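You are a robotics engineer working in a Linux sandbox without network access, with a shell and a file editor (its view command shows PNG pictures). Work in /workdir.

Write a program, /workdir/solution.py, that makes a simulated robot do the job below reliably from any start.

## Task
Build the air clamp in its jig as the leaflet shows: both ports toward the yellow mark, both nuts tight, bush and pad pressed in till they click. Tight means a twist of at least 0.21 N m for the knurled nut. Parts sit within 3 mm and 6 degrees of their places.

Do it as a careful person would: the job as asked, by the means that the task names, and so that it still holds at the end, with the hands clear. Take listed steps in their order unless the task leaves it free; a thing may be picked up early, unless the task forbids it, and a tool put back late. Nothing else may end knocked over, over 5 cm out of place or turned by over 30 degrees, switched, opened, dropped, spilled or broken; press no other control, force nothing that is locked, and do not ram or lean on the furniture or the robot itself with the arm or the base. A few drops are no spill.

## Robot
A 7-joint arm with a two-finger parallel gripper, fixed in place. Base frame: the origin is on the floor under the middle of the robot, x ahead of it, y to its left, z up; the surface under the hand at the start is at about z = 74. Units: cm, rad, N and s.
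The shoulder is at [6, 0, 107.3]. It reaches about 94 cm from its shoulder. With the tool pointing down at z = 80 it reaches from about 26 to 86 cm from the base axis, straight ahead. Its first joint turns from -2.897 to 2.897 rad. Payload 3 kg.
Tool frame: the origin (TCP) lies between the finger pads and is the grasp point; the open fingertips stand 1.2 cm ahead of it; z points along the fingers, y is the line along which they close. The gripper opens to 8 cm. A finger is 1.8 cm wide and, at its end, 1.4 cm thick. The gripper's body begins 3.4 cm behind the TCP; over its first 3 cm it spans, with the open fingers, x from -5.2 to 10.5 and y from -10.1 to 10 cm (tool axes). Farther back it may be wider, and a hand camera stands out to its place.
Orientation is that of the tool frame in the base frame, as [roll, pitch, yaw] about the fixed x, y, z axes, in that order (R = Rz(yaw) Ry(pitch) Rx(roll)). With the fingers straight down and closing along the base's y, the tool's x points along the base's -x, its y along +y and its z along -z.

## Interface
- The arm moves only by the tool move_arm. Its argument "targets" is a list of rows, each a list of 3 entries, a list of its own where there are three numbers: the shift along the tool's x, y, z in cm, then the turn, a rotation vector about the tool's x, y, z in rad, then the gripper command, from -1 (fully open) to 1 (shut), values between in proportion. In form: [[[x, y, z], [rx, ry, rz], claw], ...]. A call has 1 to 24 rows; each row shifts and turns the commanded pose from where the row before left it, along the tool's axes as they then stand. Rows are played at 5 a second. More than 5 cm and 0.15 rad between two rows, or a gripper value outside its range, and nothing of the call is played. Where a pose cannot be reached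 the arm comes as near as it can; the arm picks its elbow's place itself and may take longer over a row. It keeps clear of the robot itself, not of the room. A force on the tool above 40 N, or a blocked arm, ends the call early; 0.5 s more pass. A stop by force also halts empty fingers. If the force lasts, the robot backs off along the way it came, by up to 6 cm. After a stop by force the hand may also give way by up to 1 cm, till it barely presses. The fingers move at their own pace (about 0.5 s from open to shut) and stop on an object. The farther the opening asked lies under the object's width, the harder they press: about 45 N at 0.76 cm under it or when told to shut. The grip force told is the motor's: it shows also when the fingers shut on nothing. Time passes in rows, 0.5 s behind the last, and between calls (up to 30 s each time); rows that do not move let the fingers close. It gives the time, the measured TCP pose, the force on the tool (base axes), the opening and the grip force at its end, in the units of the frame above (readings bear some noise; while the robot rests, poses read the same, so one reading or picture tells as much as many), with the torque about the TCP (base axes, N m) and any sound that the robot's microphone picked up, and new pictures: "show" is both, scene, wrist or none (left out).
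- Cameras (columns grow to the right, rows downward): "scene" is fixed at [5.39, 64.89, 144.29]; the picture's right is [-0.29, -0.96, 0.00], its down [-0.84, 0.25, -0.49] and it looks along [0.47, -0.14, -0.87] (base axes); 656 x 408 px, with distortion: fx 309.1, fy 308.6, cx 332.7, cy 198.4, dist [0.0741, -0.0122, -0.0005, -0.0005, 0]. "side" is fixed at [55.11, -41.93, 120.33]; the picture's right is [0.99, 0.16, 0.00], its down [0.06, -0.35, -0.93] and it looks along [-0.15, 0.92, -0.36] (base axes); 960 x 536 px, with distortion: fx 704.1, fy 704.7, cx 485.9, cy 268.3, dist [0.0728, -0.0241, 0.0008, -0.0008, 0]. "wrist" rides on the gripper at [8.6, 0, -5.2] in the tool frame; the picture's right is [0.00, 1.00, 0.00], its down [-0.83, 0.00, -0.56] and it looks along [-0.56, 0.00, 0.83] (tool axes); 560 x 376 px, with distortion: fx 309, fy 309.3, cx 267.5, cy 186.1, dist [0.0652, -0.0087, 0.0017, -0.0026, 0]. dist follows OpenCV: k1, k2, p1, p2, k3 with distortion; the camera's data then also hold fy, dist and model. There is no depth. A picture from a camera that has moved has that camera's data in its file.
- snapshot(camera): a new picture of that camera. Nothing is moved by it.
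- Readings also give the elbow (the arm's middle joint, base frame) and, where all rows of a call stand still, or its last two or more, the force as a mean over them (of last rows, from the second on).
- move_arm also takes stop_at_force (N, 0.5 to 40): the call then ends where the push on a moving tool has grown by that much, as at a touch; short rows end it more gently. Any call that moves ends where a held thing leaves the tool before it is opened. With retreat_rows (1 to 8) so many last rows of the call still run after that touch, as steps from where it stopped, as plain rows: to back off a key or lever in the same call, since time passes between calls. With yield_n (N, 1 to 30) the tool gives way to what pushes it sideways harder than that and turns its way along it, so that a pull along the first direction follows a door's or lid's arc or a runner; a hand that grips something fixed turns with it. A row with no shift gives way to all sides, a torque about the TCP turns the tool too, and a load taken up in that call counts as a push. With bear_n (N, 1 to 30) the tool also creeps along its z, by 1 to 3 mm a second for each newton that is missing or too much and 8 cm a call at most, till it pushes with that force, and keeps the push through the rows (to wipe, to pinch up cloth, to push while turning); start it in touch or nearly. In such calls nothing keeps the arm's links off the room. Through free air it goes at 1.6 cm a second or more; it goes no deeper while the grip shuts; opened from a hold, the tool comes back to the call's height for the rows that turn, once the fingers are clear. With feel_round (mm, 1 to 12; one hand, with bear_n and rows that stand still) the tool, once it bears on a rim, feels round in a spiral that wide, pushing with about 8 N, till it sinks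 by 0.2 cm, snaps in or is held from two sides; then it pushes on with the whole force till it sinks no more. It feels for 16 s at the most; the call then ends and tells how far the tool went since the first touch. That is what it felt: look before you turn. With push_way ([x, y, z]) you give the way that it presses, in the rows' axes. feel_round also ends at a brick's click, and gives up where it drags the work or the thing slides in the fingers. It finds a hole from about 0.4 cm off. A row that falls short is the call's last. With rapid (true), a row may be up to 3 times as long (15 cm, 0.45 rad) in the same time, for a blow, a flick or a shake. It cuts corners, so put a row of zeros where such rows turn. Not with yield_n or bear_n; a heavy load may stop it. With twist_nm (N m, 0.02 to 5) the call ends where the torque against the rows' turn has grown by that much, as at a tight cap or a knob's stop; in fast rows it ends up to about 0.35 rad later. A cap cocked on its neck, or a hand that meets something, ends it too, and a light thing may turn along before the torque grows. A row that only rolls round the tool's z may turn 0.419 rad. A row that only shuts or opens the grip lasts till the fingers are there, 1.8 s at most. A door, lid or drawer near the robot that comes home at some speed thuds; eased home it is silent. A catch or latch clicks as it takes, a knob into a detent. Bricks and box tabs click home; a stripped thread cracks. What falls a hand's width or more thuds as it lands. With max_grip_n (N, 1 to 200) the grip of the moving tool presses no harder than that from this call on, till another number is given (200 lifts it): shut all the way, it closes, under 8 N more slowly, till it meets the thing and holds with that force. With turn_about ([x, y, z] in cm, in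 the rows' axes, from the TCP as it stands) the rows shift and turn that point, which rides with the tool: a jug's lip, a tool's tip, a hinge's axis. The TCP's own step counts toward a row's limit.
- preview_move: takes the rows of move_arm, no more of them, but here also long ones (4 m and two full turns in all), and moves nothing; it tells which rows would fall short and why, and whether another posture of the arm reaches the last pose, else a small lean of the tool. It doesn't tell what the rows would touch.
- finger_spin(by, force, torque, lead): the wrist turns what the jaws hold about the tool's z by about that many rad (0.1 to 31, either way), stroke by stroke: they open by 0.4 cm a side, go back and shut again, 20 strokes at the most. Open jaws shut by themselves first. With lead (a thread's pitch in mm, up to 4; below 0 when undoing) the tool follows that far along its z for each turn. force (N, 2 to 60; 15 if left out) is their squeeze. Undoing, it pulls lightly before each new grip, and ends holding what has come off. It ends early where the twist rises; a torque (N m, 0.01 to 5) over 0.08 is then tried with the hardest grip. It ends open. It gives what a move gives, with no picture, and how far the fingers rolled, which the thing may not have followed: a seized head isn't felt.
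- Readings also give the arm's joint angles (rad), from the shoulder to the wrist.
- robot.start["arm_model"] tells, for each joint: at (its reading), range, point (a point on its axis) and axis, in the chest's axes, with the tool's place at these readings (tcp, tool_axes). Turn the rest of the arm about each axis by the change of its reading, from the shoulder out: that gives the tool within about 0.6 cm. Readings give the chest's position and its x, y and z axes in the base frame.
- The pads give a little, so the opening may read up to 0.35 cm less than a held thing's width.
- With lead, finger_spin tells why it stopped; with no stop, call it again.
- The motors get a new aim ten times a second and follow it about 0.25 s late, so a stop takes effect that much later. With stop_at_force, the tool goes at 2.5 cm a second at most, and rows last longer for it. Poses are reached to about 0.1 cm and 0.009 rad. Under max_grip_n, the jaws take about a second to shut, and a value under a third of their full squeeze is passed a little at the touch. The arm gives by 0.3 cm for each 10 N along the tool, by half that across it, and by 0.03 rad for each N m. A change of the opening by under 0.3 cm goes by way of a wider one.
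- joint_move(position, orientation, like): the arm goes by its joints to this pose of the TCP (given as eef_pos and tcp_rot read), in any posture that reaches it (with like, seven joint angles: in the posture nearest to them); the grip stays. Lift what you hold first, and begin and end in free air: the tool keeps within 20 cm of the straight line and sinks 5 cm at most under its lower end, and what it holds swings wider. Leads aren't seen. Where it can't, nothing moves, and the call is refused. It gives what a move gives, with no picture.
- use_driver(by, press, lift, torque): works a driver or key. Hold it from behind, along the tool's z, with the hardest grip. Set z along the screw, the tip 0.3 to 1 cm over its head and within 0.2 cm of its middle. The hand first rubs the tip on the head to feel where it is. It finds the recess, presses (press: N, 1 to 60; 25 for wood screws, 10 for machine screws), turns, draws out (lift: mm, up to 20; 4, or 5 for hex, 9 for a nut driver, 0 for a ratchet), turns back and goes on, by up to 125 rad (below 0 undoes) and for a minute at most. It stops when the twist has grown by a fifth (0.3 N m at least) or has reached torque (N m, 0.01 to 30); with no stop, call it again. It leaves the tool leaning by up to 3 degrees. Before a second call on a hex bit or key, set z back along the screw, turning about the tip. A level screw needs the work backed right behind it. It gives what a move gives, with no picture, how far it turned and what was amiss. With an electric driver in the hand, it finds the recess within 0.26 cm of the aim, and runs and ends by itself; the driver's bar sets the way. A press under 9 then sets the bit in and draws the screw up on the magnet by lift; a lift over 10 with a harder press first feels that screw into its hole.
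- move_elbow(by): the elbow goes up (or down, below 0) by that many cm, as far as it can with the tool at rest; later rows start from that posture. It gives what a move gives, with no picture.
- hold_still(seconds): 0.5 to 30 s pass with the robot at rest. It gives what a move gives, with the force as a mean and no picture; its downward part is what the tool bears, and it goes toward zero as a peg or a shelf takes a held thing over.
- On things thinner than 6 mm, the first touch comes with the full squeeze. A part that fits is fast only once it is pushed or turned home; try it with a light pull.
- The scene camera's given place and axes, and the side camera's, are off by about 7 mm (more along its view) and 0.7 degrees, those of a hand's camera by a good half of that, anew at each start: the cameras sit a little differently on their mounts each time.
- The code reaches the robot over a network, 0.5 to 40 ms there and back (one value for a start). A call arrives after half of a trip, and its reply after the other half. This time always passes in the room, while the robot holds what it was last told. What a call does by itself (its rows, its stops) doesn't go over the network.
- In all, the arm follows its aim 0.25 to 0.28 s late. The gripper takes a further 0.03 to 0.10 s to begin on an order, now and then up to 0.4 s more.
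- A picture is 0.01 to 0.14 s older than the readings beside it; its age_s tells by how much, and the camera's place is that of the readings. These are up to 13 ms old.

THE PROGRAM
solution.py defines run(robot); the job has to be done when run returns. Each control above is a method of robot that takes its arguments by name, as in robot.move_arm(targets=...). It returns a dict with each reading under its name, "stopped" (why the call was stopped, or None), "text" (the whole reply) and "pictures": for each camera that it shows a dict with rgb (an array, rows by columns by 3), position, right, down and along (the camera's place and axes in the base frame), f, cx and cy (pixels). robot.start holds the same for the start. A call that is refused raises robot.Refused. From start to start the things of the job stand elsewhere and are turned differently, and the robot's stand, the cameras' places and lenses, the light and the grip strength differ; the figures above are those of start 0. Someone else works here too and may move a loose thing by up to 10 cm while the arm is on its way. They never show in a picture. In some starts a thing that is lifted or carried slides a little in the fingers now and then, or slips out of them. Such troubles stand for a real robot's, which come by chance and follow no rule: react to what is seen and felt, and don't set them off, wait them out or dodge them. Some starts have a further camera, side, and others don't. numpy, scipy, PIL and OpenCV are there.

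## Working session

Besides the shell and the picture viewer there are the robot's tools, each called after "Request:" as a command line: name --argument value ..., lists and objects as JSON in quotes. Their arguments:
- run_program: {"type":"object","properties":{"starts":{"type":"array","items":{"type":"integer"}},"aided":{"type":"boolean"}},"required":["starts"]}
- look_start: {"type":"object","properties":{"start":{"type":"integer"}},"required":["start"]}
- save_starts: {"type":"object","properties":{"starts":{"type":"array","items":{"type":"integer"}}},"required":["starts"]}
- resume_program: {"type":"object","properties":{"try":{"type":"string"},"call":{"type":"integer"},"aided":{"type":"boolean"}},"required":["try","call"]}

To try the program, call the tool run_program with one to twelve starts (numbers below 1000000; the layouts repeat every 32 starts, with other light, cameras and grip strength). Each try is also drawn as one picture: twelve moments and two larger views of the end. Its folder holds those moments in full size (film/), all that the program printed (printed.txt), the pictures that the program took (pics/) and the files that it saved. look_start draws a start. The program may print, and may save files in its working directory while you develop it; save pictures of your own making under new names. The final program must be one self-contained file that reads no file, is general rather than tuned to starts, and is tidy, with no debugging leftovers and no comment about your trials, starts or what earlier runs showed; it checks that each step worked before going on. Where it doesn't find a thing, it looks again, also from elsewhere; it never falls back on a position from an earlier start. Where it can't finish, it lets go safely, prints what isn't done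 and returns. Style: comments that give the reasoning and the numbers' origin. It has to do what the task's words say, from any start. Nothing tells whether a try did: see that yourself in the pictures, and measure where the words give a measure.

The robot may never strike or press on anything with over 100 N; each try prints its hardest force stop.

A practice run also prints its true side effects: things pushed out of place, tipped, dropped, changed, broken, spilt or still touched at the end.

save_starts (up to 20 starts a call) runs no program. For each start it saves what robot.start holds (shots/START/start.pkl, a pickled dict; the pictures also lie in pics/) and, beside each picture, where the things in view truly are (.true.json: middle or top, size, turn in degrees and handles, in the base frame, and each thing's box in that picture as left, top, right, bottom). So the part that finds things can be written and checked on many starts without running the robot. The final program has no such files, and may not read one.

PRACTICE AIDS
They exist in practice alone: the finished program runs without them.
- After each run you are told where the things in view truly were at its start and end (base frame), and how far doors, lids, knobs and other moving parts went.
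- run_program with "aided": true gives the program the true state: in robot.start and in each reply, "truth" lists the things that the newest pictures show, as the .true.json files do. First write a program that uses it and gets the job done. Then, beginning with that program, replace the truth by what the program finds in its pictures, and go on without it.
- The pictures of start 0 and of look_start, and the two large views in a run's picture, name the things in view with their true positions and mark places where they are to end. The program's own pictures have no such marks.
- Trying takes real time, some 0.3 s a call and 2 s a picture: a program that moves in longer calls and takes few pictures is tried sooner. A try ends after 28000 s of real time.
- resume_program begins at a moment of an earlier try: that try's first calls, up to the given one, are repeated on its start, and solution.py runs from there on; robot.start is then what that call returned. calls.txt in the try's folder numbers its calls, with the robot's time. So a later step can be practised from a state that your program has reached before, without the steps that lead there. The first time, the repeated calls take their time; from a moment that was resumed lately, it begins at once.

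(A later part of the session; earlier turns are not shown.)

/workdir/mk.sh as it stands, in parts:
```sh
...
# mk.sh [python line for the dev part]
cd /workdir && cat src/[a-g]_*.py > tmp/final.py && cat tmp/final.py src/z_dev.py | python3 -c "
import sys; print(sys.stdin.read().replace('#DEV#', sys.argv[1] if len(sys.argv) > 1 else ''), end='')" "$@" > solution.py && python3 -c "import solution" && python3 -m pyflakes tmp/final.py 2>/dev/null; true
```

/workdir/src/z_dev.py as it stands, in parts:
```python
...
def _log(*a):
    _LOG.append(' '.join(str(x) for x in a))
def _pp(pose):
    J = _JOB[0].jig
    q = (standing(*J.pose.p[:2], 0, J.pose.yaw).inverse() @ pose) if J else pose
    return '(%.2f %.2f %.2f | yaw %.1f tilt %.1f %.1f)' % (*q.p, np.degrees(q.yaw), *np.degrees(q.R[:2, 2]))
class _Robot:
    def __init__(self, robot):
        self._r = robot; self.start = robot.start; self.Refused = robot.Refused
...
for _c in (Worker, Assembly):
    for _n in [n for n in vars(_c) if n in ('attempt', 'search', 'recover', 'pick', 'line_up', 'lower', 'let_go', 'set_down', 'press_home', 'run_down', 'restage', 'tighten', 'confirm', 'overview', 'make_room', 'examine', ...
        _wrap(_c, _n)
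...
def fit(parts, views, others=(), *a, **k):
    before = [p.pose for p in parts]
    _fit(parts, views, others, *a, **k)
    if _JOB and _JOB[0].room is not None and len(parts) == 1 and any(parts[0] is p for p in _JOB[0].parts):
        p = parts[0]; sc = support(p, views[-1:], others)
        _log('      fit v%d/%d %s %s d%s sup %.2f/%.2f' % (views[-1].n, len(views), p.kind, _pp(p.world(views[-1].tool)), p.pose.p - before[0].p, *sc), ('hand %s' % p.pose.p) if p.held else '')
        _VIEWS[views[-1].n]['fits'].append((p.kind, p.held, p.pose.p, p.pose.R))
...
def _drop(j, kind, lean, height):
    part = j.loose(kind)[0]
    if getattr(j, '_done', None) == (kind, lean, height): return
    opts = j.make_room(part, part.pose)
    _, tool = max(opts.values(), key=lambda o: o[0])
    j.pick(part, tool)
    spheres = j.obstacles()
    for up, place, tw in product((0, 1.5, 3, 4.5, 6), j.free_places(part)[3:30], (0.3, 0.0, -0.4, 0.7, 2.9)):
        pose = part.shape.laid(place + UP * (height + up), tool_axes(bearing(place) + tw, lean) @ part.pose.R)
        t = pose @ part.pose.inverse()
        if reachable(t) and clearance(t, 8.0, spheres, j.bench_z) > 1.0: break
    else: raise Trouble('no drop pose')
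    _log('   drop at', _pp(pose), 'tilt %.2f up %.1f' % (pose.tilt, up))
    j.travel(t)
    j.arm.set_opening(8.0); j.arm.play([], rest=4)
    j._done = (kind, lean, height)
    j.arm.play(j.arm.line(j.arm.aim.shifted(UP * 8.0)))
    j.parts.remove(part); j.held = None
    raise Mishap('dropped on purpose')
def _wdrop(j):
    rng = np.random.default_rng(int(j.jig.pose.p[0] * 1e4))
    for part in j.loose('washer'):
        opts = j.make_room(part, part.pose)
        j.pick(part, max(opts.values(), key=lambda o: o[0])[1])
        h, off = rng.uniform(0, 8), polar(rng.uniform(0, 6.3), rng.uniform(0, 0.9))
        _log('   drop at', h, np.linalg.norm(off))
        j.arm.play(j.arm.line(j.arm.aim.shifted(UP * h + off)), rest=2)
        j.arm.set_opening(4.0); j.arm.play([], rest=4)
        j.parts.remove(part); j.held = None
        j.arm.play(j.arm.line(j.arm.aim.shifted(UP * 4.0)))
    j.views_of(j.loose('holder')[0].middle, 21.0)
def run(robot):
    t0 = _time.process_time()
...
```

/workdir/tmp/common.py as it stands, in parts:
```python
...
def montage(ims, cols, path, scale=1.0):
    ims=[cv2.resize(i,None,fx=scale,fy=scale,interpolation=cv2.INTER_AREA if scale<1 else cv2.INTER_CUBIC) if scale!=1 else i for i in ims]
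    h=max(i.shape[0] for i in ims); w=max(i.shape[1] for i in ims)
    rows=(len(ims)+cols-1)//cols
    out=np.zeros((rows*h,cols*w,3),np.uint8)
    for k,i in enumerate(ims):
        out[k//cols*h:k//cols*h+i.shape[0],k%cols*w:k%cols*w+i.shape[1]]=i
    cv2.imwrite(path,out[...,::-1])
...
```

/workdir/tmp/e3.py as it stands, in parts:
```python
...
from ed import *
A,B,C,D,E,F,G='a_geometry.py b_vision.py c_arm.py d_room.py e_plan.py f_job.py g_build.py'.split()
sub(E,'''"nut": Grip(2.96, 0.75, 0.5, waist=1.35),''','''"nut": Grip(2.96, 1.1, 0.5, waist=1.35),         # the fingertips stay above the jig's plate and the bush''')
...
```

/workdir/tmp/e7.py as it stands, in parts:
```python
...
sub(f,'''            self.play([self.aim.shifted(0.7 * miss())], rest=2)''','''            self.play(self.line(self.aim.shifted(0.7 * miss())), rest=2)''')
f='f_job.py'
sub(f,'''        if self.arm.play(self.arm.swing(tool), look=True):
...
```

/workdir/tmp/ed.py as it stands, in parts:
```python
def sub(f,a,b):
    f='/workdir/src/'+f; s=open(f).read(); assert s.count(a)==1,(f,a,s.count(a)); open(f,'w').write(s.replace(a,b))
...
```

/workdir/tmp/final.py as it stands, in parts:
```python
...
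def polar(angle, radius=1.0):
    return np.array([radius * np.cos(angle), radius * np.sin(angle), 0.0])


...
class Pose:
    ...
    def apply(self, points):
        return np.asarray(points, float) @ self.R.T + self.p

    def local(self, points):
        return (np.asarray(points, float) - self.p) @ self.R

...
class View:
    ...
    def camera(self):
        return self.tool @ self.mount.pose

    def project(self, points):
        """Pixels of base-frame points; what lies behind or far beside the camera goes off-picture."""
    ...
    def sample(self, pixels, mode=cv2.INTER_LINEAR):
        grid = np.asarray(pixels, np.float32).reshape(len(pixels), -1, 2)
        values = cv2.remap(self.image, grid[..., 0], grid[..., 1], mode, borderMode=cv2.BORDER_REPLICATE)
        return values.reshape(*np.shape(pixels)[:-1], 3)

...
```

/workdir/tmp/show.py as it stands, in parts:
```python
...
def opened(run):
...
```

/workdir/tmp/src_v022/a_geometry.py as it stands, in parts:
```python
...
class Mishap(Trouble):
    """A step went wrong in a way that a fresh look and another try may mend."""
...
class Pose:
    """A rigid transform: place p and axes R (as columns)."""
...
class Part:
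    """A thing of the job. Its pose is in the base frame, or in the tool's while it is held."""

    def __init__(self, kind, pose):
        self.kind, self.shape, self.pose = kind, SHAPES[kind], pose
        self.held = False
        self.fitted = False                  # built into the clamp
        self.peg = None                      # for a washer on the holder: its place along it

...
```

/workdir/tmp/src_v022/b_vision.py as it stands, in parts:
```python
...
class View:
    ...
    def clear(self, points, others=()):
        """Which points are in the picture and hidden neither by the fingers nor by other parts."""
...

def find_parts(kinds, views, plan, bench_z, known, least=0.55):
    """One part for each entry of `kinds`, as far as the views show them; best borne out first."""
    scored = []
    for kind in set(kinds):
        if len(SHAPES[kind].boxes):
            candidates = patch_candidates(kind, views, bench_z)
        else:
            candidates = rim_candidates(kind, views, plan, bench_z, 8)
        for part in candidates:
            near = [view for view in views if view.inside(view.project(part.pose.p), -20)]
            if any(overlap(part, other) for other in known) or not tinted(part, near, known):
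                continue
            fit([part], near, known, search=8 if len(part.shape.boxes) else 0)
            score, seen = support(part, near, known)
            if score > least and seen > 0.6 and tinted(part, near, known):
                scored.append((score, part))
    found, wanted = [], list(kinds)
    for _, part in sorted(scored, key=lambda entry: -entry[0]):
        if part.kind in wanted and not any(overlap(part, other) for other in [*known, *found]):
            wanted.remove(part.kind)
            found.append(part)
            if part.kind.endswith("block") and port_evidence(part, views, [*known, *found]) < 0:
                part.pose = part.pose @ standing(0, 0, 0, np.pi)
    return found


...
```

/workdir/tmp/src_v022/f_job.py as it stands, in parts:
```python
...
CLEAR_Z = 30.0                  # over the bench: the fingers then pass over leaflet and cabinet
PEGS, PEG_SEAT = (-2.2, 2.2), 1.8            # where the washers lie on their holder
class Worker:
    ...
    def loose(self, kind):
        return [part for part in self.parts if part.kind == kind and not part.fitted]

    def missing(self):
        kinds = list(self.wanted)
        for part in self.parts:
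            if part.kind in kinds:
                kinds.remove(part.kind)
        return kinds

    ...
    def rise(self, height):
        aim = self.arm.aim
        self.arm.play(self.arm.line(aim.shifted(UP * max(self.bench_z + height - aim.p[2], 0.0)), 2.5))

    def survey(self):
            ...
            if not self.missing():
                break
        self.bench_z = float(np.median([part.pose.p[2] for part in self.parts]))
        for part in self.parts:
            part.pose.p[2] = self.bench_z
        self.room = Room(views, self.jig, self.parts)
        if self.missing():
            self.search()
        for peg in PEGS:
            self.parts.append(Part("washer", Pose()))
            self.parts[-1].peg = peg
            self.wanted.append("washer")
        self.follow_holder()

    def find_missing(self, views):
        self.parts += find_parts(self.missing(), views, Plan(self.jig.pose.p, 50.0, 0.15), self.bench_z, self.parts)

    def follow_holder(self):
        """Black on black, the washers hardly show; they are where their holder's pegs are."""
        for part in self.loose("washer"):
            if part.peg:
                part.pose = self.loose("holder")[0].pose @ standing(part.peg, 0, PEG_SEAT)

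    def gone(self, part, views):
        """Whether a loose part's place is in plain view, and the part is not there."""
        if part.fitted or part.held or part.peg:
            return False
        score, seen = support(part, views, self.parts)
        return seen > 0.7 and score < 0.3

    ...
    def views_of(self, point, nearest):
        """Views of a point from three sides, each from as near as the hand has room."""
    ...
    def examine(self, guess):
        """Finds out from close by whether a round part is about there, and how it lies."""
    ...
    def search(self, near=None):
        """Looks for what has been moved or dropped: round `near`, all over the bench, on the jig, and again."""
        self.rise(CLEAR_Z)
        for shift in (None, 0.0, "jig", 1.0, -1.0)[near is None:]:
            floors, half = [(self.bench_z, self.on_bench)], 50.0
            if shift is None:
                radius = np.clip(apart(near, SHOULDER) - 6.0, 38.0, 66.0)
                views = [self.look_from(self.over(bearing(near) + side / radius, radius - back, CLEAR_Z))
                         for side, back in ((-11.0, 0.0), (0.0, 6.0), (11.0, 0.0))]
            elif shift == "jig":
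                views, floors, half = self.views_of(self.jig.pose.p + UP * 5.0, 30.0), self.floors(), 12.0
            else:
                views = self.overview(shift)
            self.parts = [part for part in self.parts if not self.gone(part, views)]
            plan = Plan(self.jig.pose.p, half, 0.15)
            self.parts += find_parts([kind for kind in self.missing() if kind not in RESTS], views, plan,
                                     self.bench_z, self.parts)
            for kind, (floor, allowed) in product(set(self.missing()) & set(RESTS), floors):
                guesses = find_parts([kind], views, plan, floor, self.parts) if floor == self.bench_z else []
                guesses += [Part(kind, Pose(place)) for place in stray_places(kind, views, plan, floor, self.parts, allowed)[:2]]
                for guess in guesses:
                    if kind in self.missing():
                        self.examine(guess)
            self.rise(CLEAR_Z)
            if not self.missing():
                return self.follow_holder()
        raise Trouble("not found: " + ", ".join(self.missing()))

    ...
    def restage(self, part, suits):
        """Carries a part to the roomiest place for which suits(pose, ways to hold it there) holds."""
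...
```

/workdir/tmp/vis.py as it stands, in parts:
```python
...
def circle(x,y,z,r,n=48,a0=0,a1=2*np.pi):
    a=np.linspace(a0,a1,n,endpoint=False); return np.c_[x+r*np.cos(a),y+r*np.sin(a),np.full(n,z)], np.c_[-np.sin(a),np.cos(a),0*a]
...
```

```bash
cd /workdir && cat src/d_room.py src/e_plan.py; cat tmp/common.py tmp/show.py tmp/t21.py tmp/chk.sh tmp/ed.py
```

```text
# ---------------------------------------------------------------------------------------- room

def open_edges(view, parts, bench_z):
    """A view's edges at bench level, less those of the parts: a block may lie in line with a border."""
    places, normals, lengths = view.edges_on(bench_z)
    shown = view.clear(np.c_[places, np.full(len(places), bench_z + 0.15)], parts)
    return places[shown], normals[shown], lengths[shown]


def find_line(edges, origin, outward):
    """The nearest long straight edge, 12 to 60 cm from the origin in about that direction.

    Returns a frame on it (y pointing outward) and the edge's points along it, or None.
    """
    (places, normals, lengths), bench_z = edges, origin[2]
    places, bins, best = places - origin[:2], np.arange(12.0, 60.0, 0.2), (0.0, None, None)
    for angle in outward + np.arange(-0.3, 0.3, 0.006):
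        normal = polar(angle)[:2]
        aligned = np.abs(normals @ normal) > 0.98
        votes = np.convolve(np.histogram(places[aligned] @ normal, bins, weights=lengths[aligned])[0],
                            (1, 1, 1), "same")
        if votes.max() > best[0]:
            best = votes.max(), angle, bins[np.argmax(votes > 0.6 * votes.max())] + 0.2
    length, angle, distance = best
    if length < 12.0:
        return None
    frame = standing(*(origin + polar(angle, distance))[:2], bench_z, angle - np.pi / 2)
    local = frame.local(np.c_[places + origin[:2], np.full(len(places), bench_z)])
    on_line = (np.abs(local[:, 1]) < 0.4) & (np.abs(normals @ frame.R[:2, 1]) > 0.98)
    return frame, local[on_line, 0]


def sheet(frame, x0, x1, profile, radius):
    """Spheres covering the surface swept by a profile of (y, z) corners from x0 to x1."""
    section = np.vstack([np.linspace(a, b, int(np.hypot(*np.subtract(a, b)) / 1.5) + 2)
                         for a, b in zip(profile, profile[1:])])
    points = np.array([(x, y, z) for x in np.linspace(x0, x1, int((x1 - x0) / 1.5) + 2) for y, z in section])
    return np.c_[frame.apply(points), np.full(len(points), radius)]


class Room:
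    """The bench's borders and what stands on them: the leaflet behind, a cabinet at a side."""
    LEAFLET = (42.0, 19.3, 26.5)             # wide, leaning back, high
    CABINET = (1.7, 25.5)                    # its wall beyond the bench's edge, its top over the bench

    def __init__(self, views, jig, parts):
        self.z, self.borders, obstacles = jig.pose.p[2], [], [np.zeros((0, 4))]
        edges = [np.concatenate(column) for column in zip(*(open_edges(view, parts, self.z) for view in views))]
        for quarter in range(4):
            line = find_line(edges, jig.pose.p, jig.pose.yaw + quarter * np.pi / 2)
            if line is None:
                continue
            frame, along = line
            self.borders.append(frame)
            if quarter == 1:
                obstacles.append(self._leaflet(frame, along))
            elif quarter != 3:
                obstacles += self._cabinet(frame, views)
        self.spheres = np.vstack(obstacles)

    def _leaflet(self, frame, along):
        """Covers every stretch of the leaflet's width that holds about all of the foot line."""
        width, depth, height = self.LEAFLET
        starts = np.arange(-60.0, 20.0, 0.5)
        held = ((along > starts[:, None]) & (along < starts[:, None] + width)).sum(1)
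        likely = starts[held >= 0.98 * held.max()]
        return sheet(frame, likely.min(), likely.max() + width, [(0.0, 0.0), (depth, height)], 0.5)

    def _cabinet(self, frame, views):
        """A cabinet shows as blue just beyond the edge; its drawer handles stand 4 cm proud."""
        gap, height = self.CABINET
        along = np.arange(-45.0, 45.0)
        points = frame.apply(np.c_[along, np.full((len(along), 2), (2.5, 0.0))])
        blue = seen = 0
        for view in views:
            shown = view.clear(points)
            blue, seen = blue + shown * colours(view.sample(view.project(points)))["blue"], seen + shown
        there = along[blue > 0.5 * seen]
        if len(there) < 8:
            return []
        profile = [(gap, 0.0), (gap, height), (gap + 15.0, height)]
        return [sheet(frame, there.min() - 6.0, there.max() + 6.0, profile, 0.7)]

    def inset(self, points):
        """How far inside the nearest border the points lie."""
        return np.min([-border.local(points)[..., 1] for border in self.borders]
                      + [np.full(np.shape(points)[:-1], 99.0)], axis=0)


# The hand in the tool's axes, from the given spans and from side pictures of it.
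HAND = np.array([
    (-2.1, 2.1, -10.4, 10.4, -5.0, -PALM), (-2.7, 2.7, -10.4, 10.4, -7.0, -5.0),
    (-3.2, 3.2, -10.4, 10.4, -10.0, -7.0), (-5.2, -2.6, -1.5, 1.5, -7.8, -4.4),          # body, plug
    (7.3, 10.8, -1.3, 1.3, -7.5, -4.2), (3.0, 7.3, -1.3, 1.3, -10.0, -5.5),              # camera, stalk
    (-4.5, 4.5, -4.5, 4.5, -16.0, -10.0), (-3.0, 3.0, -10.0, 11.0, -16.0, -10.0)])       # flange, cable
HAND_CORNERS = np.array([(box[i], box[j], box[k]) for box in HAND for i in (0, 1) for j in (2, 3) for k in (4, 5)])
WRIST_RADIUS = 5.5


def box_gap(boxes, spheres):
    """Least distance between boxes and spheres (x, y, z, radius) in the same axes."""
    if not len(spheres):
        return np.inf
    boxes = np.asarray(boxes)[:, None]
    out = np.maximum(boxes[..., 0::2] - spheres[:, :3], spheres[:, :3] - boxes[..., 1::2])
    distance = np.linalg.norm(np.maximum(out, 0), axis=2) + np.minimum(out.max(2), 0)
    return float((distance - spheres[:, 3]).min())


def spheres_in(frame, spheres, reach):
    local = np.c_[frame.local(spheres[:, :3]), spheres[:, 3]]
    return local[np.abs(local[:, :3]).max(1) < reach]


def tips_height(tool):
    return tool.apply([(-PAD_HALF, 0, TIP), (PAD_HALF, 0, TIP)])[:, 2].min()


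def clearance(tool, opening, spheres, bench_z, own=None):
    """Least gap between hand or wrist and the obstacles. `own` is the part between the fingers."""
    every = spheres if own is None else np.vstack([spheres, own])
    links = forearm_spheres(tool)
    tall = every[every[:, 2] > links[:, 2].min() - WRIST_RADIUS - 3.0]
    if own is not None:     # the grip sets how low the fingertips go; only what is higher is in their way
        spheres = spheres[spheres[:, 2] > tips_height(tool)]
    return min(box_gap(finger_boxes(opening), spheres_in(tool, spheres, 10.0)),
               box_gap(HAND, spheres_in(tool, every, 18.0)),
               tool.apply(HAND_CORNERS)[:, 2].min() - bench_z,
               links[:, 2].min() - WRIST_RADIUS - bench_z,
               (np.linalg.norm(tall[:, None, :3] - links, axis=2) - tall[:, 3:]).min(initial=99) - WRIST_RADIUS)


# --------------------------------------------------------------------------------------- grips

LEANS = (0.0, -0.15, 0.15, -0.3, 0.3, -0.45, 0.45, -0.6, 0.6)
TIGHT = 0.25                    # least clearance that is accepted


class Grip:
    """How a kind of part is held: across `width`, the fingertips `tips` above its underside.

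    A round part is gripped on its axis from any side. A block is gripped at one of its `spots`
    along its length, with the hand at one of `turns` to it. `play` is the gap at each open finger.
    A part that has fallen over is gripped at `waist` along its axis.
    """

    def __init__(self, width, tips, play=0.6, leans=LEANS, spots=(0.0,), turns=None, waist=None):
        self.width, self.tips, self.play, self.waist = width, tips, play, waist
        self.leans, self.spots, self.turns = leans, spots, turns

    def tool(self, pose, spot, heading, lean):
        """A leaning finger reaches lowest with one corner, so the grip moves toward that corner."""
        R = tool_axes(heading, lean)
        anchor = np.array([PAD_HALF * np.clip(lean / 0.785, -1, 1), 0.0, TIP])
        rise = (PAD_HALF - abs(anchor[0])) * np.sin(abs(lean))
        return Pose(pose.apply((spot, 0.0, self.tips + rise)) - R @ anchor, R)

    def ways(self, pose):
        """Each way to hold the part: what stays the same while it is carried, the tool, a cost."""
        for lean in self.leans:
            for spot in self.spots:
                if self.turns is None:
                    for heading in pose.yaw + np.arange(36) * np.pi / 18:
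                        yield lean, self.tool(pose, spot, heading, lean), 0.8 * abs(lean)
                for turn, cost in self.turns or ():
                    yield ((lean, spot, turn), self.tool(pose, spot, pose.yaw + turn, lean),
                           cost + 0.8 * abs(lean))


GRIPS = {
    # The body cannot be reached between the tie rods, so the block is lifted by one of them;
    # closing along the line of the rods lets the pads, not friction, bear its overhang.
    "rear block": Grip(0.76, 10.4, 0.8, LEANS[:7], (-TIE, TIE),
                       [(side + off, abs(off)) for side in (-np.pi / 2, np.pi / 2) for off in (0, -0.4, 0.4)]),
    # 3 cm off the middle the fingers miss the port and the hand's body misses the piston rod.
    "front block": Grip(4.96, 0.8, 0.6, LEANS, (-3.1, 3.1), [(0.0, 0.0), (np.pi, 0.0)]),
    # Only a hand that leans far gets down between the tie rods.
    "ring": Grip(3.0, 0.12, 0.5, LEANS + (-0.85,), waist=0.4),
    "barrel": Grip(4.66, 6.3, waist=6.0),
    "piston": Grip(1.16, 9.8, 0.8, waist=5.0),
    "spacer": Grip(2.4, 0.9, waist=1.3),
    "bush": Grip(2.64, 1.65, waist=1.85),
    "washer": Grip(2.3, 0.07, 0.5),
    "nut": Grip(2.96, 1.1, 0.5, waist=1.35),         # the fingertips stay above the jig's plate and the bush
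    "pad": Grip(2.6, 0.6, waist=1.3),
}


def reachable(tool):
    """Within the arm's stretch, off the robot's own body, and with the wrist joints mid-range."""
    outward, sideways, _ = pointing(tool)
    spare = 0.3 * (outward > 0.6)                    # pointing far out, joint 5 takes over part of the turn
    return (stretch(tool) < 71.0 and apart(wrist_point(tool), SHOULDER) > 22.0 and abs(sideways) < 0.47
            and HEADING_RANGE[0] <= twist_of(tool) <= HEADING_RANGE[1] + spare)


def worth(gap):
    """Half a cm of clearance covers the errors; more is welcome but counts for little."""
    return np.interp(gap, (0.0, 0.5, 2.0), (0.0, 0.6, 0.85))


def grip_options(part, pose, play, spheres, bench_z):
    """For the part standing at `pose`: the best tool pose for each way of holding it, with a merit."""
    grip, own, options = GRIPS[part.kind], part.spheres(pose), {}
    spheres = spheres[np.hypot(*(spheres[:, :2] - pose.p[:2]).T) < 48.0]
    for key, tool, cost in grip.ways(pose):
        cost += 0.03 * abs(twist_of(tool) - sum(HEADING_RANGE) / 2)
        if not reachable(tool) or (key in options and options[key][0] >= worth(np.inf) - cost):
            continue
        gap = clearance(tool, grip.width + 2 * play, spheres, bench_z, own)
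        merit = worth(gap) - cost
        if gap > TIGHT and (key not in options or merit > options[key][0]):
            options[key] = merit, tool
    return options


def pairings(take, put):
    """The ways of holding that suit both ends of a carry, best first: (merit, take pose, put pose)."""
    pairs = [(min(take[key][0], put[key][0]) + 0.2 * max(take[key][0], put[key][0]), take[key][1], put[key][1])
             for key in take if key in put]
    return sorted(pairs, key=lambda pair: -pair[0])


def cross_grips(part, spheres, bench_z):
    """Tool poses, with merits, that take a fallen round part across its axis at all kinds of lean."""
    grip, own, options = GRIPS[part.kind], part.spheres(), {}
    sides = 36 if part.pose.tilt > OVER - 0.1 else 2
    for side, lean in product(range(sides), (-0.88, -0.6, -0.3, 0.0, 0.25, 0.46)):   # the ends: just off the bench
        R = tool_axes(part.azimuth + 2 * np.pi * side / sides, lean)
        for ahead in (0.55, 0.95):                   # in the pads' front half, or beside a step at their very end
            tool = Pose(part.pose.apply(UP * grip.waist) - ahead * R[:, 2], R)
            tool = tool.shifted(UP * max(part.floor + 0.1 - tips_height(tool), 0.0))
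            gap = clearance(tool, grip.width + 2 * grip.play, spheres, bench_z, own) if reachable(tool) else 0.0
            if gap > TIGHT:
                options[side, lean] = worth(gap) - ahead, tool
                break
    return options


def landing(part, holds, places, spheres, bench_z):
    """The best way to put a part down, as near upright as it will go: (hold, its pose, tool).

    `holds` are poses of the part in the hand, with merits. Leaning the hand the other way tips the part
    by up to 1.3 rad at bench level, and one let go within 0.33 rad of a rest drops into that.
    """
    ways = []
    for (merit, hold), lean in product(holds, np.arange(-1.2, 0.5, 0.04)):
        tilt = Pose(R=tool_axes(0.0, lean) @ hold.R).tilt
        rest = min(RESTS.get(part.kind, (0,)), key=lambda rest: abs(rest - tilt))
        if abs(rest - tilt) < 0.33:
            ways.append((rest + 2 * abs(rest - tilt) - 0.4 * merit, hold, lean))
    for _, hold, lean in sorted(ways, key=lambda way: way[0]):
        for place, twist in product(places, (0.0, 0.5, -0.5, 2.7, np.pi)):
            pose = part.shape.laid(place, tool_axes(bearing(place) + twist, lean) @ hold.R)
            tool = pose @ hold.inverse()
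            drop = UP * max(bench_z + 0.05 - tips_height(tool), 0.0)             # the fingertips may get there first
            tool = tool.shifted(drop)
            if drop[2] > 0.9 or tool.apply(HAND_CORNERS)[:, 2].min() < bench_z + TIGHT:
                break
            if reachable(tool) and clearance(tool, 8.0, spheres, bench_z, part.spheres(pose.shifted(drop))) > TIGHT:
                return hold, pose.shifted(drop), tool
    raise Trouble("there is no way to put the " + part.kind + " down")
import sys, pickle, glob, json, time
sys.path.insert(0,'/workdir/tmp')
import numpy as np, cv2
np.set_printoptions(precision=2, suppress=True, linewidth=200)
def load(*mods):
    g={}
    src=''.join(open(f).read() for m in mods for f in sorted(glob.glob(f'/workdir/src/{m}_*.py')))
    open('/workdir/tmp/_cat.py','w').write(src)
    exec(compile(src,'/workdir/tmp/_cat.py','exec'),g)
    return g
def montage(ims, cols, path, scale=1.0):
    ims=[cv2.resize(i,None,fx=scale,fy=scale,interpolation=cv2.INTER_AREA if scale<1 else cv2.INTER_CUBIC) if scale!=1 else i for i in ims]
    h=max(i.shape[0] for i in ims); w=max(i.shape[1] for i in ims)
    rows=(len(ims)+cols-1)//cols
    out=np.zeros((rows*h,cols*w,3),np.uint8)
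    for k,i in enumerate(ims):
        out[k//cols*h:k//cols*h+i.shape[0],k%cols*w:k%cols*w+i.shape[1]]=i
    cv2.imwrite(path,out[...,::-1])
from truth import truth
NAMES={'rear end block':'rear block','front end block':'front block','buffer ring':'ring','cylinder barrel':'barrel','piston rod':'piston','stroke spacer':'spacer','flat washer':'washer','rod bush':'bush','pressure pad':'pad','knurled nut':'nut'}
def true_parts(i):
    out=[]
    for t in truth(i%32):
        k=NAMES.get(t['name'])
        if not k: continue
        c=np.array(t['centre'],float); yaw=np.radians(t['yaw'])
        if 'block' in k: c[:2]-=0.85*np.array([np.cos(yaw-np.pi/2),np.sin(yaw-np.pi/2)])
        c[2]=t['foot_top_z'][0]
        out.append((k,c,yaw))
    return out
def overlay(g, view, parts, others=(), zoom=3, box=None, radius=2.0, pad=12):
    im=np.clip(view.image*170,0,255).astype(np.uint8)
    ms=[g['Match'](p,view,others,radius) for p in parts]; ms=[m for m in ms if m.count]
    if box is None:
        if not ms: return np.zeros((10,10,3),np.uint8)
        px=np.vstack([m.pixels for m in ms]); box=(*np.maximum(px.min(0)-pad,0).astype(int),*(px.max(0)+pad).astype(int))
    x0,y0,x1,y1=box
    im=cv2.resize(im[y0:y1,x0:x1],None,fx=zoom,fy=zoom,interpolation=cv2.INTER_CUBIC)
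    for m in ms:
        for p,f,o in zip(m.pixels,m.found,m.offset):
            c=(0,255,0) if f and abs(o)<1 else (255,0,255) if f else (255,0,0)
            q=((p-(x0,y0)+0.5)*zoom-0.5)
            cv2.circle(im,tuple(int(round(x)) for x in q),1,c,-1)
    return im
def survey(g,s):
    n0,jp,jy,log=pickle.load(open(f'/workdir/runs/007_start{s}/log.pkl','rb'))
    mp,mR,ps=pickle.load(open(f'/workdir/tmp/found{s}.pkl','rb'))
    mount=g['Mount'](log[0]); mount.pose=g['Pose'](mp,mR)
    views=[g['View'](r,mount) for r in log]
    parts=[g['Part'](k,g['standing'](*p,y)) for k,p,y in ps]
    return views,parts
def state(g,run,name):
    D=pickle.load(open(glob.glob(f'/workdir/runs/{run}*/log.pkl')[0],'rb'))
    s=[x for x in D['states'] if x[0]==name][0][2]
    Part,Pose,Room=g['Part'],g['Pose'],g['Room']
    class R: start=D['views'][0]['reading']
    j=g['Assembly'](R)
    j.parts=[]
    for k,p,Rm,extra in s['parts']:
        j.parts.append(Part(k,Pose(p,Rm))); vars(j.parts[-1]).update(extra)
    j.jig=j.parts[0]; j.built={k:j.parts[i] for k,i in s['built'].items()}; j.wanted=s['wanted']; j.bench_z=s['bench_z']; j.arm.mount.pose=Pose(*s['mount'])
    j.room=Room.__new__(Room); j.room.z=s['room'][0]; j.room.borders=[Pose(*b) for b in s['room'][1]]; j.room.spheres=s['room'][2]
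    return j
"""show.py RUNDIR zoom v1 v2 ... : overlays of the fits made in these views"""
from common import *
g=load('a','b','c'); globals().update(g)
def opened(run):
    D=pickle.load(open(glob.glob(f'/workdir/runs/{run}*/log.pkl')[0],'rb'))
    mount=Mount.__new__(Mount); mount.pose=Pose(*D['mount'])
    def mk(k,h,p,R):
        q=Part(k,Pose(p,R)); q.held=h; return q
    def get(n):
        e=D['views'][n]; parts=[mk(*x) for x in e['parts']]; fits={}
        for x in e['fits']: fits[x[0],x[1]]=mk(*x)
        fits=list(fits.values())
        held=[f for f in fits if f.held] or [p for p in parts if p.held]
        v=View(e['reading'],mount,held[0] if held else None); v.n=n
        others=[p for p in parts if not any(f.kind==p.kind and f.held==p.held and np.linalg.norm(f.pose.p-p.pose.p)<2 for f in fits)]+fits
        return v,fits,others
    return D,get
if __name__=='__main__':
    D,get=opened(sys.argv[1]); ims=[]; size=int(sys.argv[2])
    for n in sys.argv[3:]:
        full=n.endswith('f'); n=int(n.rstrip('f')); v,fits,others=get(n)
        if full or not fits: im=overlay(g,v,others,others,zoom=size/376,box=(0,0,560,376))
        else:
            px=np.vstack([Match(f,v,others,2).pixels if Match(f,v,others,2).count else np.array([[280,188]]) for f in fits[:1]])
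            c=(px.min(0)+px.max(0))/2; r=min(187,max(30,(px.max(0)-px.min(0)).max()/2+22)); c=np.clip(c,r,(560-r,376-r))
            im=overlay(g,v,fits,others,zoom=size/(2*r),box=tuple(np.r_[c-r,c+r].astype(int)))
        cv2.putText(im,str(n),(4,18),0,0.6,(255,255,0),2); ims.append(im)
    montage(ims,max(1,1700//max(i.shape[1] for i in ims)),'/workdir/tmp/o.png')
from show import *
D,get=opened(sys.argv[1]); ims=[]
for n in sys.argv[2:]:
    im=D['views'][int(n)]['reading']['pictures']['wrist']['rgb'].copy()
    cv2.putText(im,str(n),(4,18),0,0.6,(255,255,0),2); ims.append(im)
montage(ims,3,'o.png')
#!/bin/sh
for d in /workdir/runs/$1*/; do echo == $(basename $d) $(tail -1 $d/log.txt)
grep -n "leant\|hardest\|pop\|thud\|crack\|^!! \(pick\|line_up\|lower\|let_go\|set_down\|press\|run_down\|tighten\|confirm\|search\|wrench\)\|Traceback\|joint_move\|out of reach, [^:]*: row [0-9]* (" $d/log.txt | sed 's/F\[[^]]*\]//; s/aim\[.*//; s/  */ /g' | cut -c1-${W:-150} | head -${N:-12}
echo sounds $(grep -o "heard: [a-z, ]*" $d/log.txt | sed 's/heard: //; s/ aim//' | tr '\n' ' ')
python3 - $d <<'P'
import sys,re
L=open(sys.argv[1]+'/log.txt').read().split('\n'); out=[]; mz=None
for l in L:
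    if l.startswith('> wrench'): tq=l.split()[-1]
    m=re.search(r'twist_nm.* Mz(-?[\d.]+)',l)
    if m: mz=m.group(1)
    if l.startswith('< wrench'): out.append('%s:%s(%s)'%(tq[1:],l.split()[-1],mz))
print('wrench',' '.join(out))
P
done
def sub(f,a,b):
    f='/workdir/src/'+f; s=open(f).read(); assert s.count(a)==1,(f,a,s.count(a)); open(f,'w').write(s.replace(a,b))
def between(f,a,b,new):
    f='/workdir/src/'+f; s=open(f).read(); assert s.count(a)==1,(f,a,s.count(a)); i=s.index(a); j=s.index(b,i) if b else len(s); open(f,'w').write(s[:i]+new+s[j:])
```

```bash
cd /workdir/tmp && cat > t30.py <<'E'
from show import *
ims=[]
for s in (48,49,52,58):
    D,get=opened(f'023_start{s}')
    n=len(D['views'])
    for k in range(n-3,n):
        v,fits,others=get(k)
        h=[p for p in others if p.kind=='holder'][0]
        c=v.project(h.pose.apply((0,0,1))); r=np.array([110,75])
        c=np.clip(c,r,(560,376)-r); x0,y0,x1,y1=np.r_[c-r,c+r].astype(int)
        im=np.clip(v.image**0.6*200,0,255).astype(np.uint8)
        im=cv2.resize(im[y0:y1,x0:x1],None,fx=2.5,fy=2.5,interpolation=cv2.INTER_CUBIC)
        out=[]
        for peg in (-2.2,2.2):
            eye=h.pose.local(v.camera.p)-(peg,0,0); a0=np.arctan2(eye[1],eye[0])
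            row=[]
            for (r_,z) in ((0.5,1.8),(0.6,1.5),(0.6,1.1),(0.8,2.2)):
                pts=h.pose.apply([polar(a0+a,r_)+(peg,0,z) for a in np.linspace(-1.2,1.2,7)])
                px=v.project(pts); row.append(np.median(v.sample(px).mean(1)))
                if z==1.8:
                    for p in px: cv2.circle(im,tuple(((p-(x0,y0)+0.5)*2.5).astype(int)),1,(255,0,0),-1)
            out.append(np.round(row,2))
        print(s,k,out, 'elev',np.round(np.arctan2(eye[2],np.hypot(*eye[:2])),2))
        ims.append(im)
montage(ims,3,'o.png')
E
python3 t30.py
```

```text
48 19 [array([0.54, 0.38, 0.32, 0.46], dtype=float32), array([0.08, 0.09, 0.1 , 0.09], dtype=float32)] elev 1.06
48 20 [array([0.49, 0.27, 0.21, 0.33], dtype=float32), array([0.17, 0.14, 0.08, 0.17], dtype=float32)] elev 0.92
48 21 [array([0.54, 0.29, 0.19, 0.43], dtype=float32), array([0.18, 0.18, 0.06, 0.18], dtype=float32)] elev 0.96
49 19 [array([0.1 , 0.12, 0.22, 0.1 ], dtype=float32), array([0.54, 0.47, 0.39, 0.52], dtype=float32)] elev 1.03
49 20 [array([0.15, 0.16, 0.14, 0.16], dtype=float32), array([0.37, 0.25, 0.19, 0.33], dtype=float32)] elev 0.9
49 21 [array([0.44, 0.37, 0.11, 0.45], dtype=float32), array([0.41, 0.21, 0.17, 0.35], dtype=float32)] elev 0.97
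52 19 [array([0.1 , 0.14, 0.26, 0.1 ], dtype=float32), array([0.67, 0.52, 0.47, 0.53], dtype=float32)] elev 1.07
52 20 [array([0.14, 0.14, 0.11, 0.14], dtype=float32), array([0.49, 0.3 , 0.26, 0.43], dtype=float32)] elev 0.93
52 21 [array([0.32, 0.26, 0.09, 0.31], dtype=float32), array([0.55, 0.27, 0.2 , 0.46], dtype=float32)] elev 0.95
58 19 [array([0.1 , 0.12, 0.09, 0.1 ], dtype=float32), array([0.69, 0.58, 0.47, 0.64], dtype=float32)] elev 1.06
58 20 [array([0.19, 0.18, 0.04, 0.19], dtype=float32), array([0.5 , 0.26, 0.2 , 0.44], dtype=float32)] elev 0.92
58 21 [array([0.38, 0.28, 0.08, 0.39], dtype=float32), array([0.47, 0.2 , 0.17, 0.34], dtype=float32)] elev 0.95
```

View /workdir/tmp/o.png

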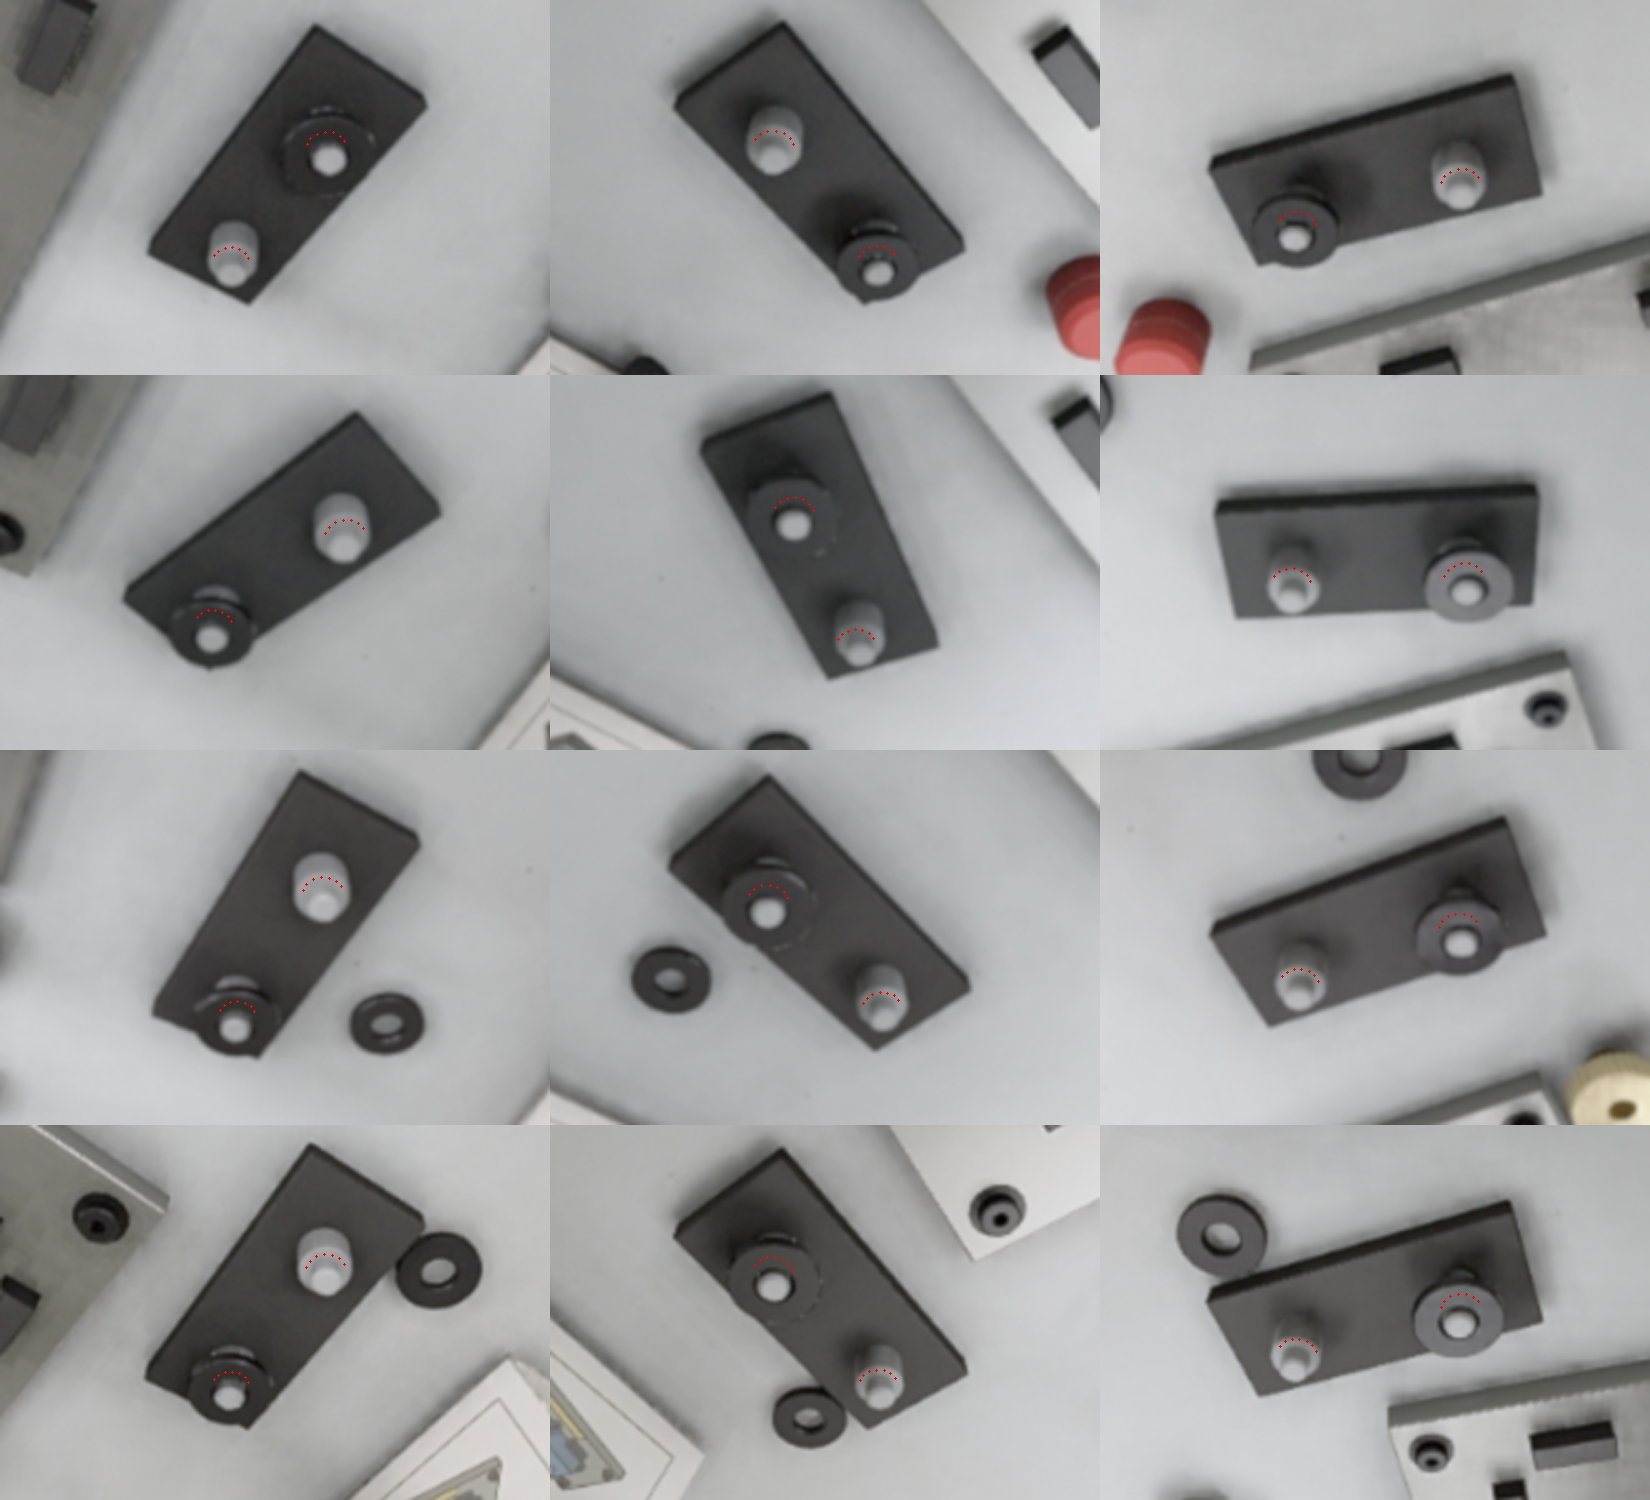

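```bash
cd /workdir/tmp && cat > e30.py <<'E'
from ed import *
sub('f_job.py','''        for peg in PEGS:
            self.parts.append(Part("washer", Pose()))
            self.parts[-1].peg = peg
            self.wanted.append("washer")
        self.follow_holder()
''','''        self.wanted += ["washer"] * len(PEGS)
        self.parts += [Part("washer", Pose(), peg) for peg in PEGS]
        self.follow_holder()
''')
sub('a_geometry.py','def __init__(self, kind, pose):\n        self.kind, self.shape','def __init__(self, kind, pose, peg=None):\n        self.kind, self.shape')
sub('a_geometry.py','self.peg = None                      #','self.peg = peg                       #')
sub('f_job.py','''    def gone(self, part, views):''','''    def check_pegs(self):
        """A washer may have dropped back onto a peg."""
        holder = self.loose("holder")[0]
        views = self.views_of(holder.middle, 21.0)
        fit([holder], views, self.parts)
        for peg in set(PEGS) - {part.peg for part in self.parts}:
            if "washer" in self.missing() and covered(holder.pose.apply((peg, 0, PEG_SEAT)), views):
                self.parts.append(Part("washer", Pose(), peg))

    def gone(self, part, views):''')
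sub('f_job.py','''                        self.examine(guess)
            self.rise(CLEAR_Z)
''','''                        self.examine(guess)
            self.rise(CLEAR_Z)
''')
sub('f_job.py','''                                     self.bench_z, self.parts)
            for kind, (floor''','''                                     self.bench_z, self.parts)
            if "washer" in self.missing() and self.loose("holder") and shift in (None, 0.0):
                self.check_pegs()
            for kind, (floor''')
sub('b_vision.py','''def find_parts(kinds, views''','''def covered(shoulder, views):
    """Whether a black washer hides a peg's steel shoulder, which shows about half as bright as the bench."""
    levels = [1.0]
    for view in views:
        toward = np.arctan2(*(view.camera.p - shoulder)[1::-1])
        points = shoulder + [polar(toward + side, 0.5) for side in np.linspace(-1.2, 1.2, 7)]
        if view.clear(points).all():
            levels.append(np.median(view.sample(view.project(points))))
    return min(levels) < 0.24                        # glare may brighten a washer in some of the views


def find_parts(kinds, views''')
# pegs count as obstacles of the holder
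sub('z_dev.py','''def _wdrop(j):
    rng = np.random.default_rng(int(j.jig.pose.p[0] * 1e4))
    for part in j.loose('washer'):
''','''def _wdrop(j, n):
    rng = np.random.default_rng(int(j.jig.pose.p[0] * 1e4) + n)
    if getattr(j, '_done', None) == n:
        part = j._last = j.parts[-1]
        _log('   recovered', part.kind, part.peg, _pp(part.pose))
        j.restage(part, lambda *a: True)
        return
    j._done = n
    for part in [p for p in j.loose('washer') if p.peg][:1]:
''')
sub('z_dev.py','''    j.views_of(j.loose('holder')[0].middle, 21.0)
''','''    raise Mishap('dropped on purpose')
''')
sub('z_dev.py',"'make_room', 'examine',","'make_room', 'check_pegs', 'examine',")
E
python3 e30.py && cd .. && ./mk.sh "Assembly.steps = lambda self: [('w%d'%n, partial(_wdrop, self, n)) for n in (0,1)]"; cat tmp/dr.sh
```

```text
#!/bin/sh
grep -n "^> attempt\|^!!\|^< examine\|^> stand_up\|^> search\|leant\|drop at\|^< lower\|^< pick\|Traceback\|find \[" /workdir/runs/$1*/log.txt | cut -c1-${W:-150}
```

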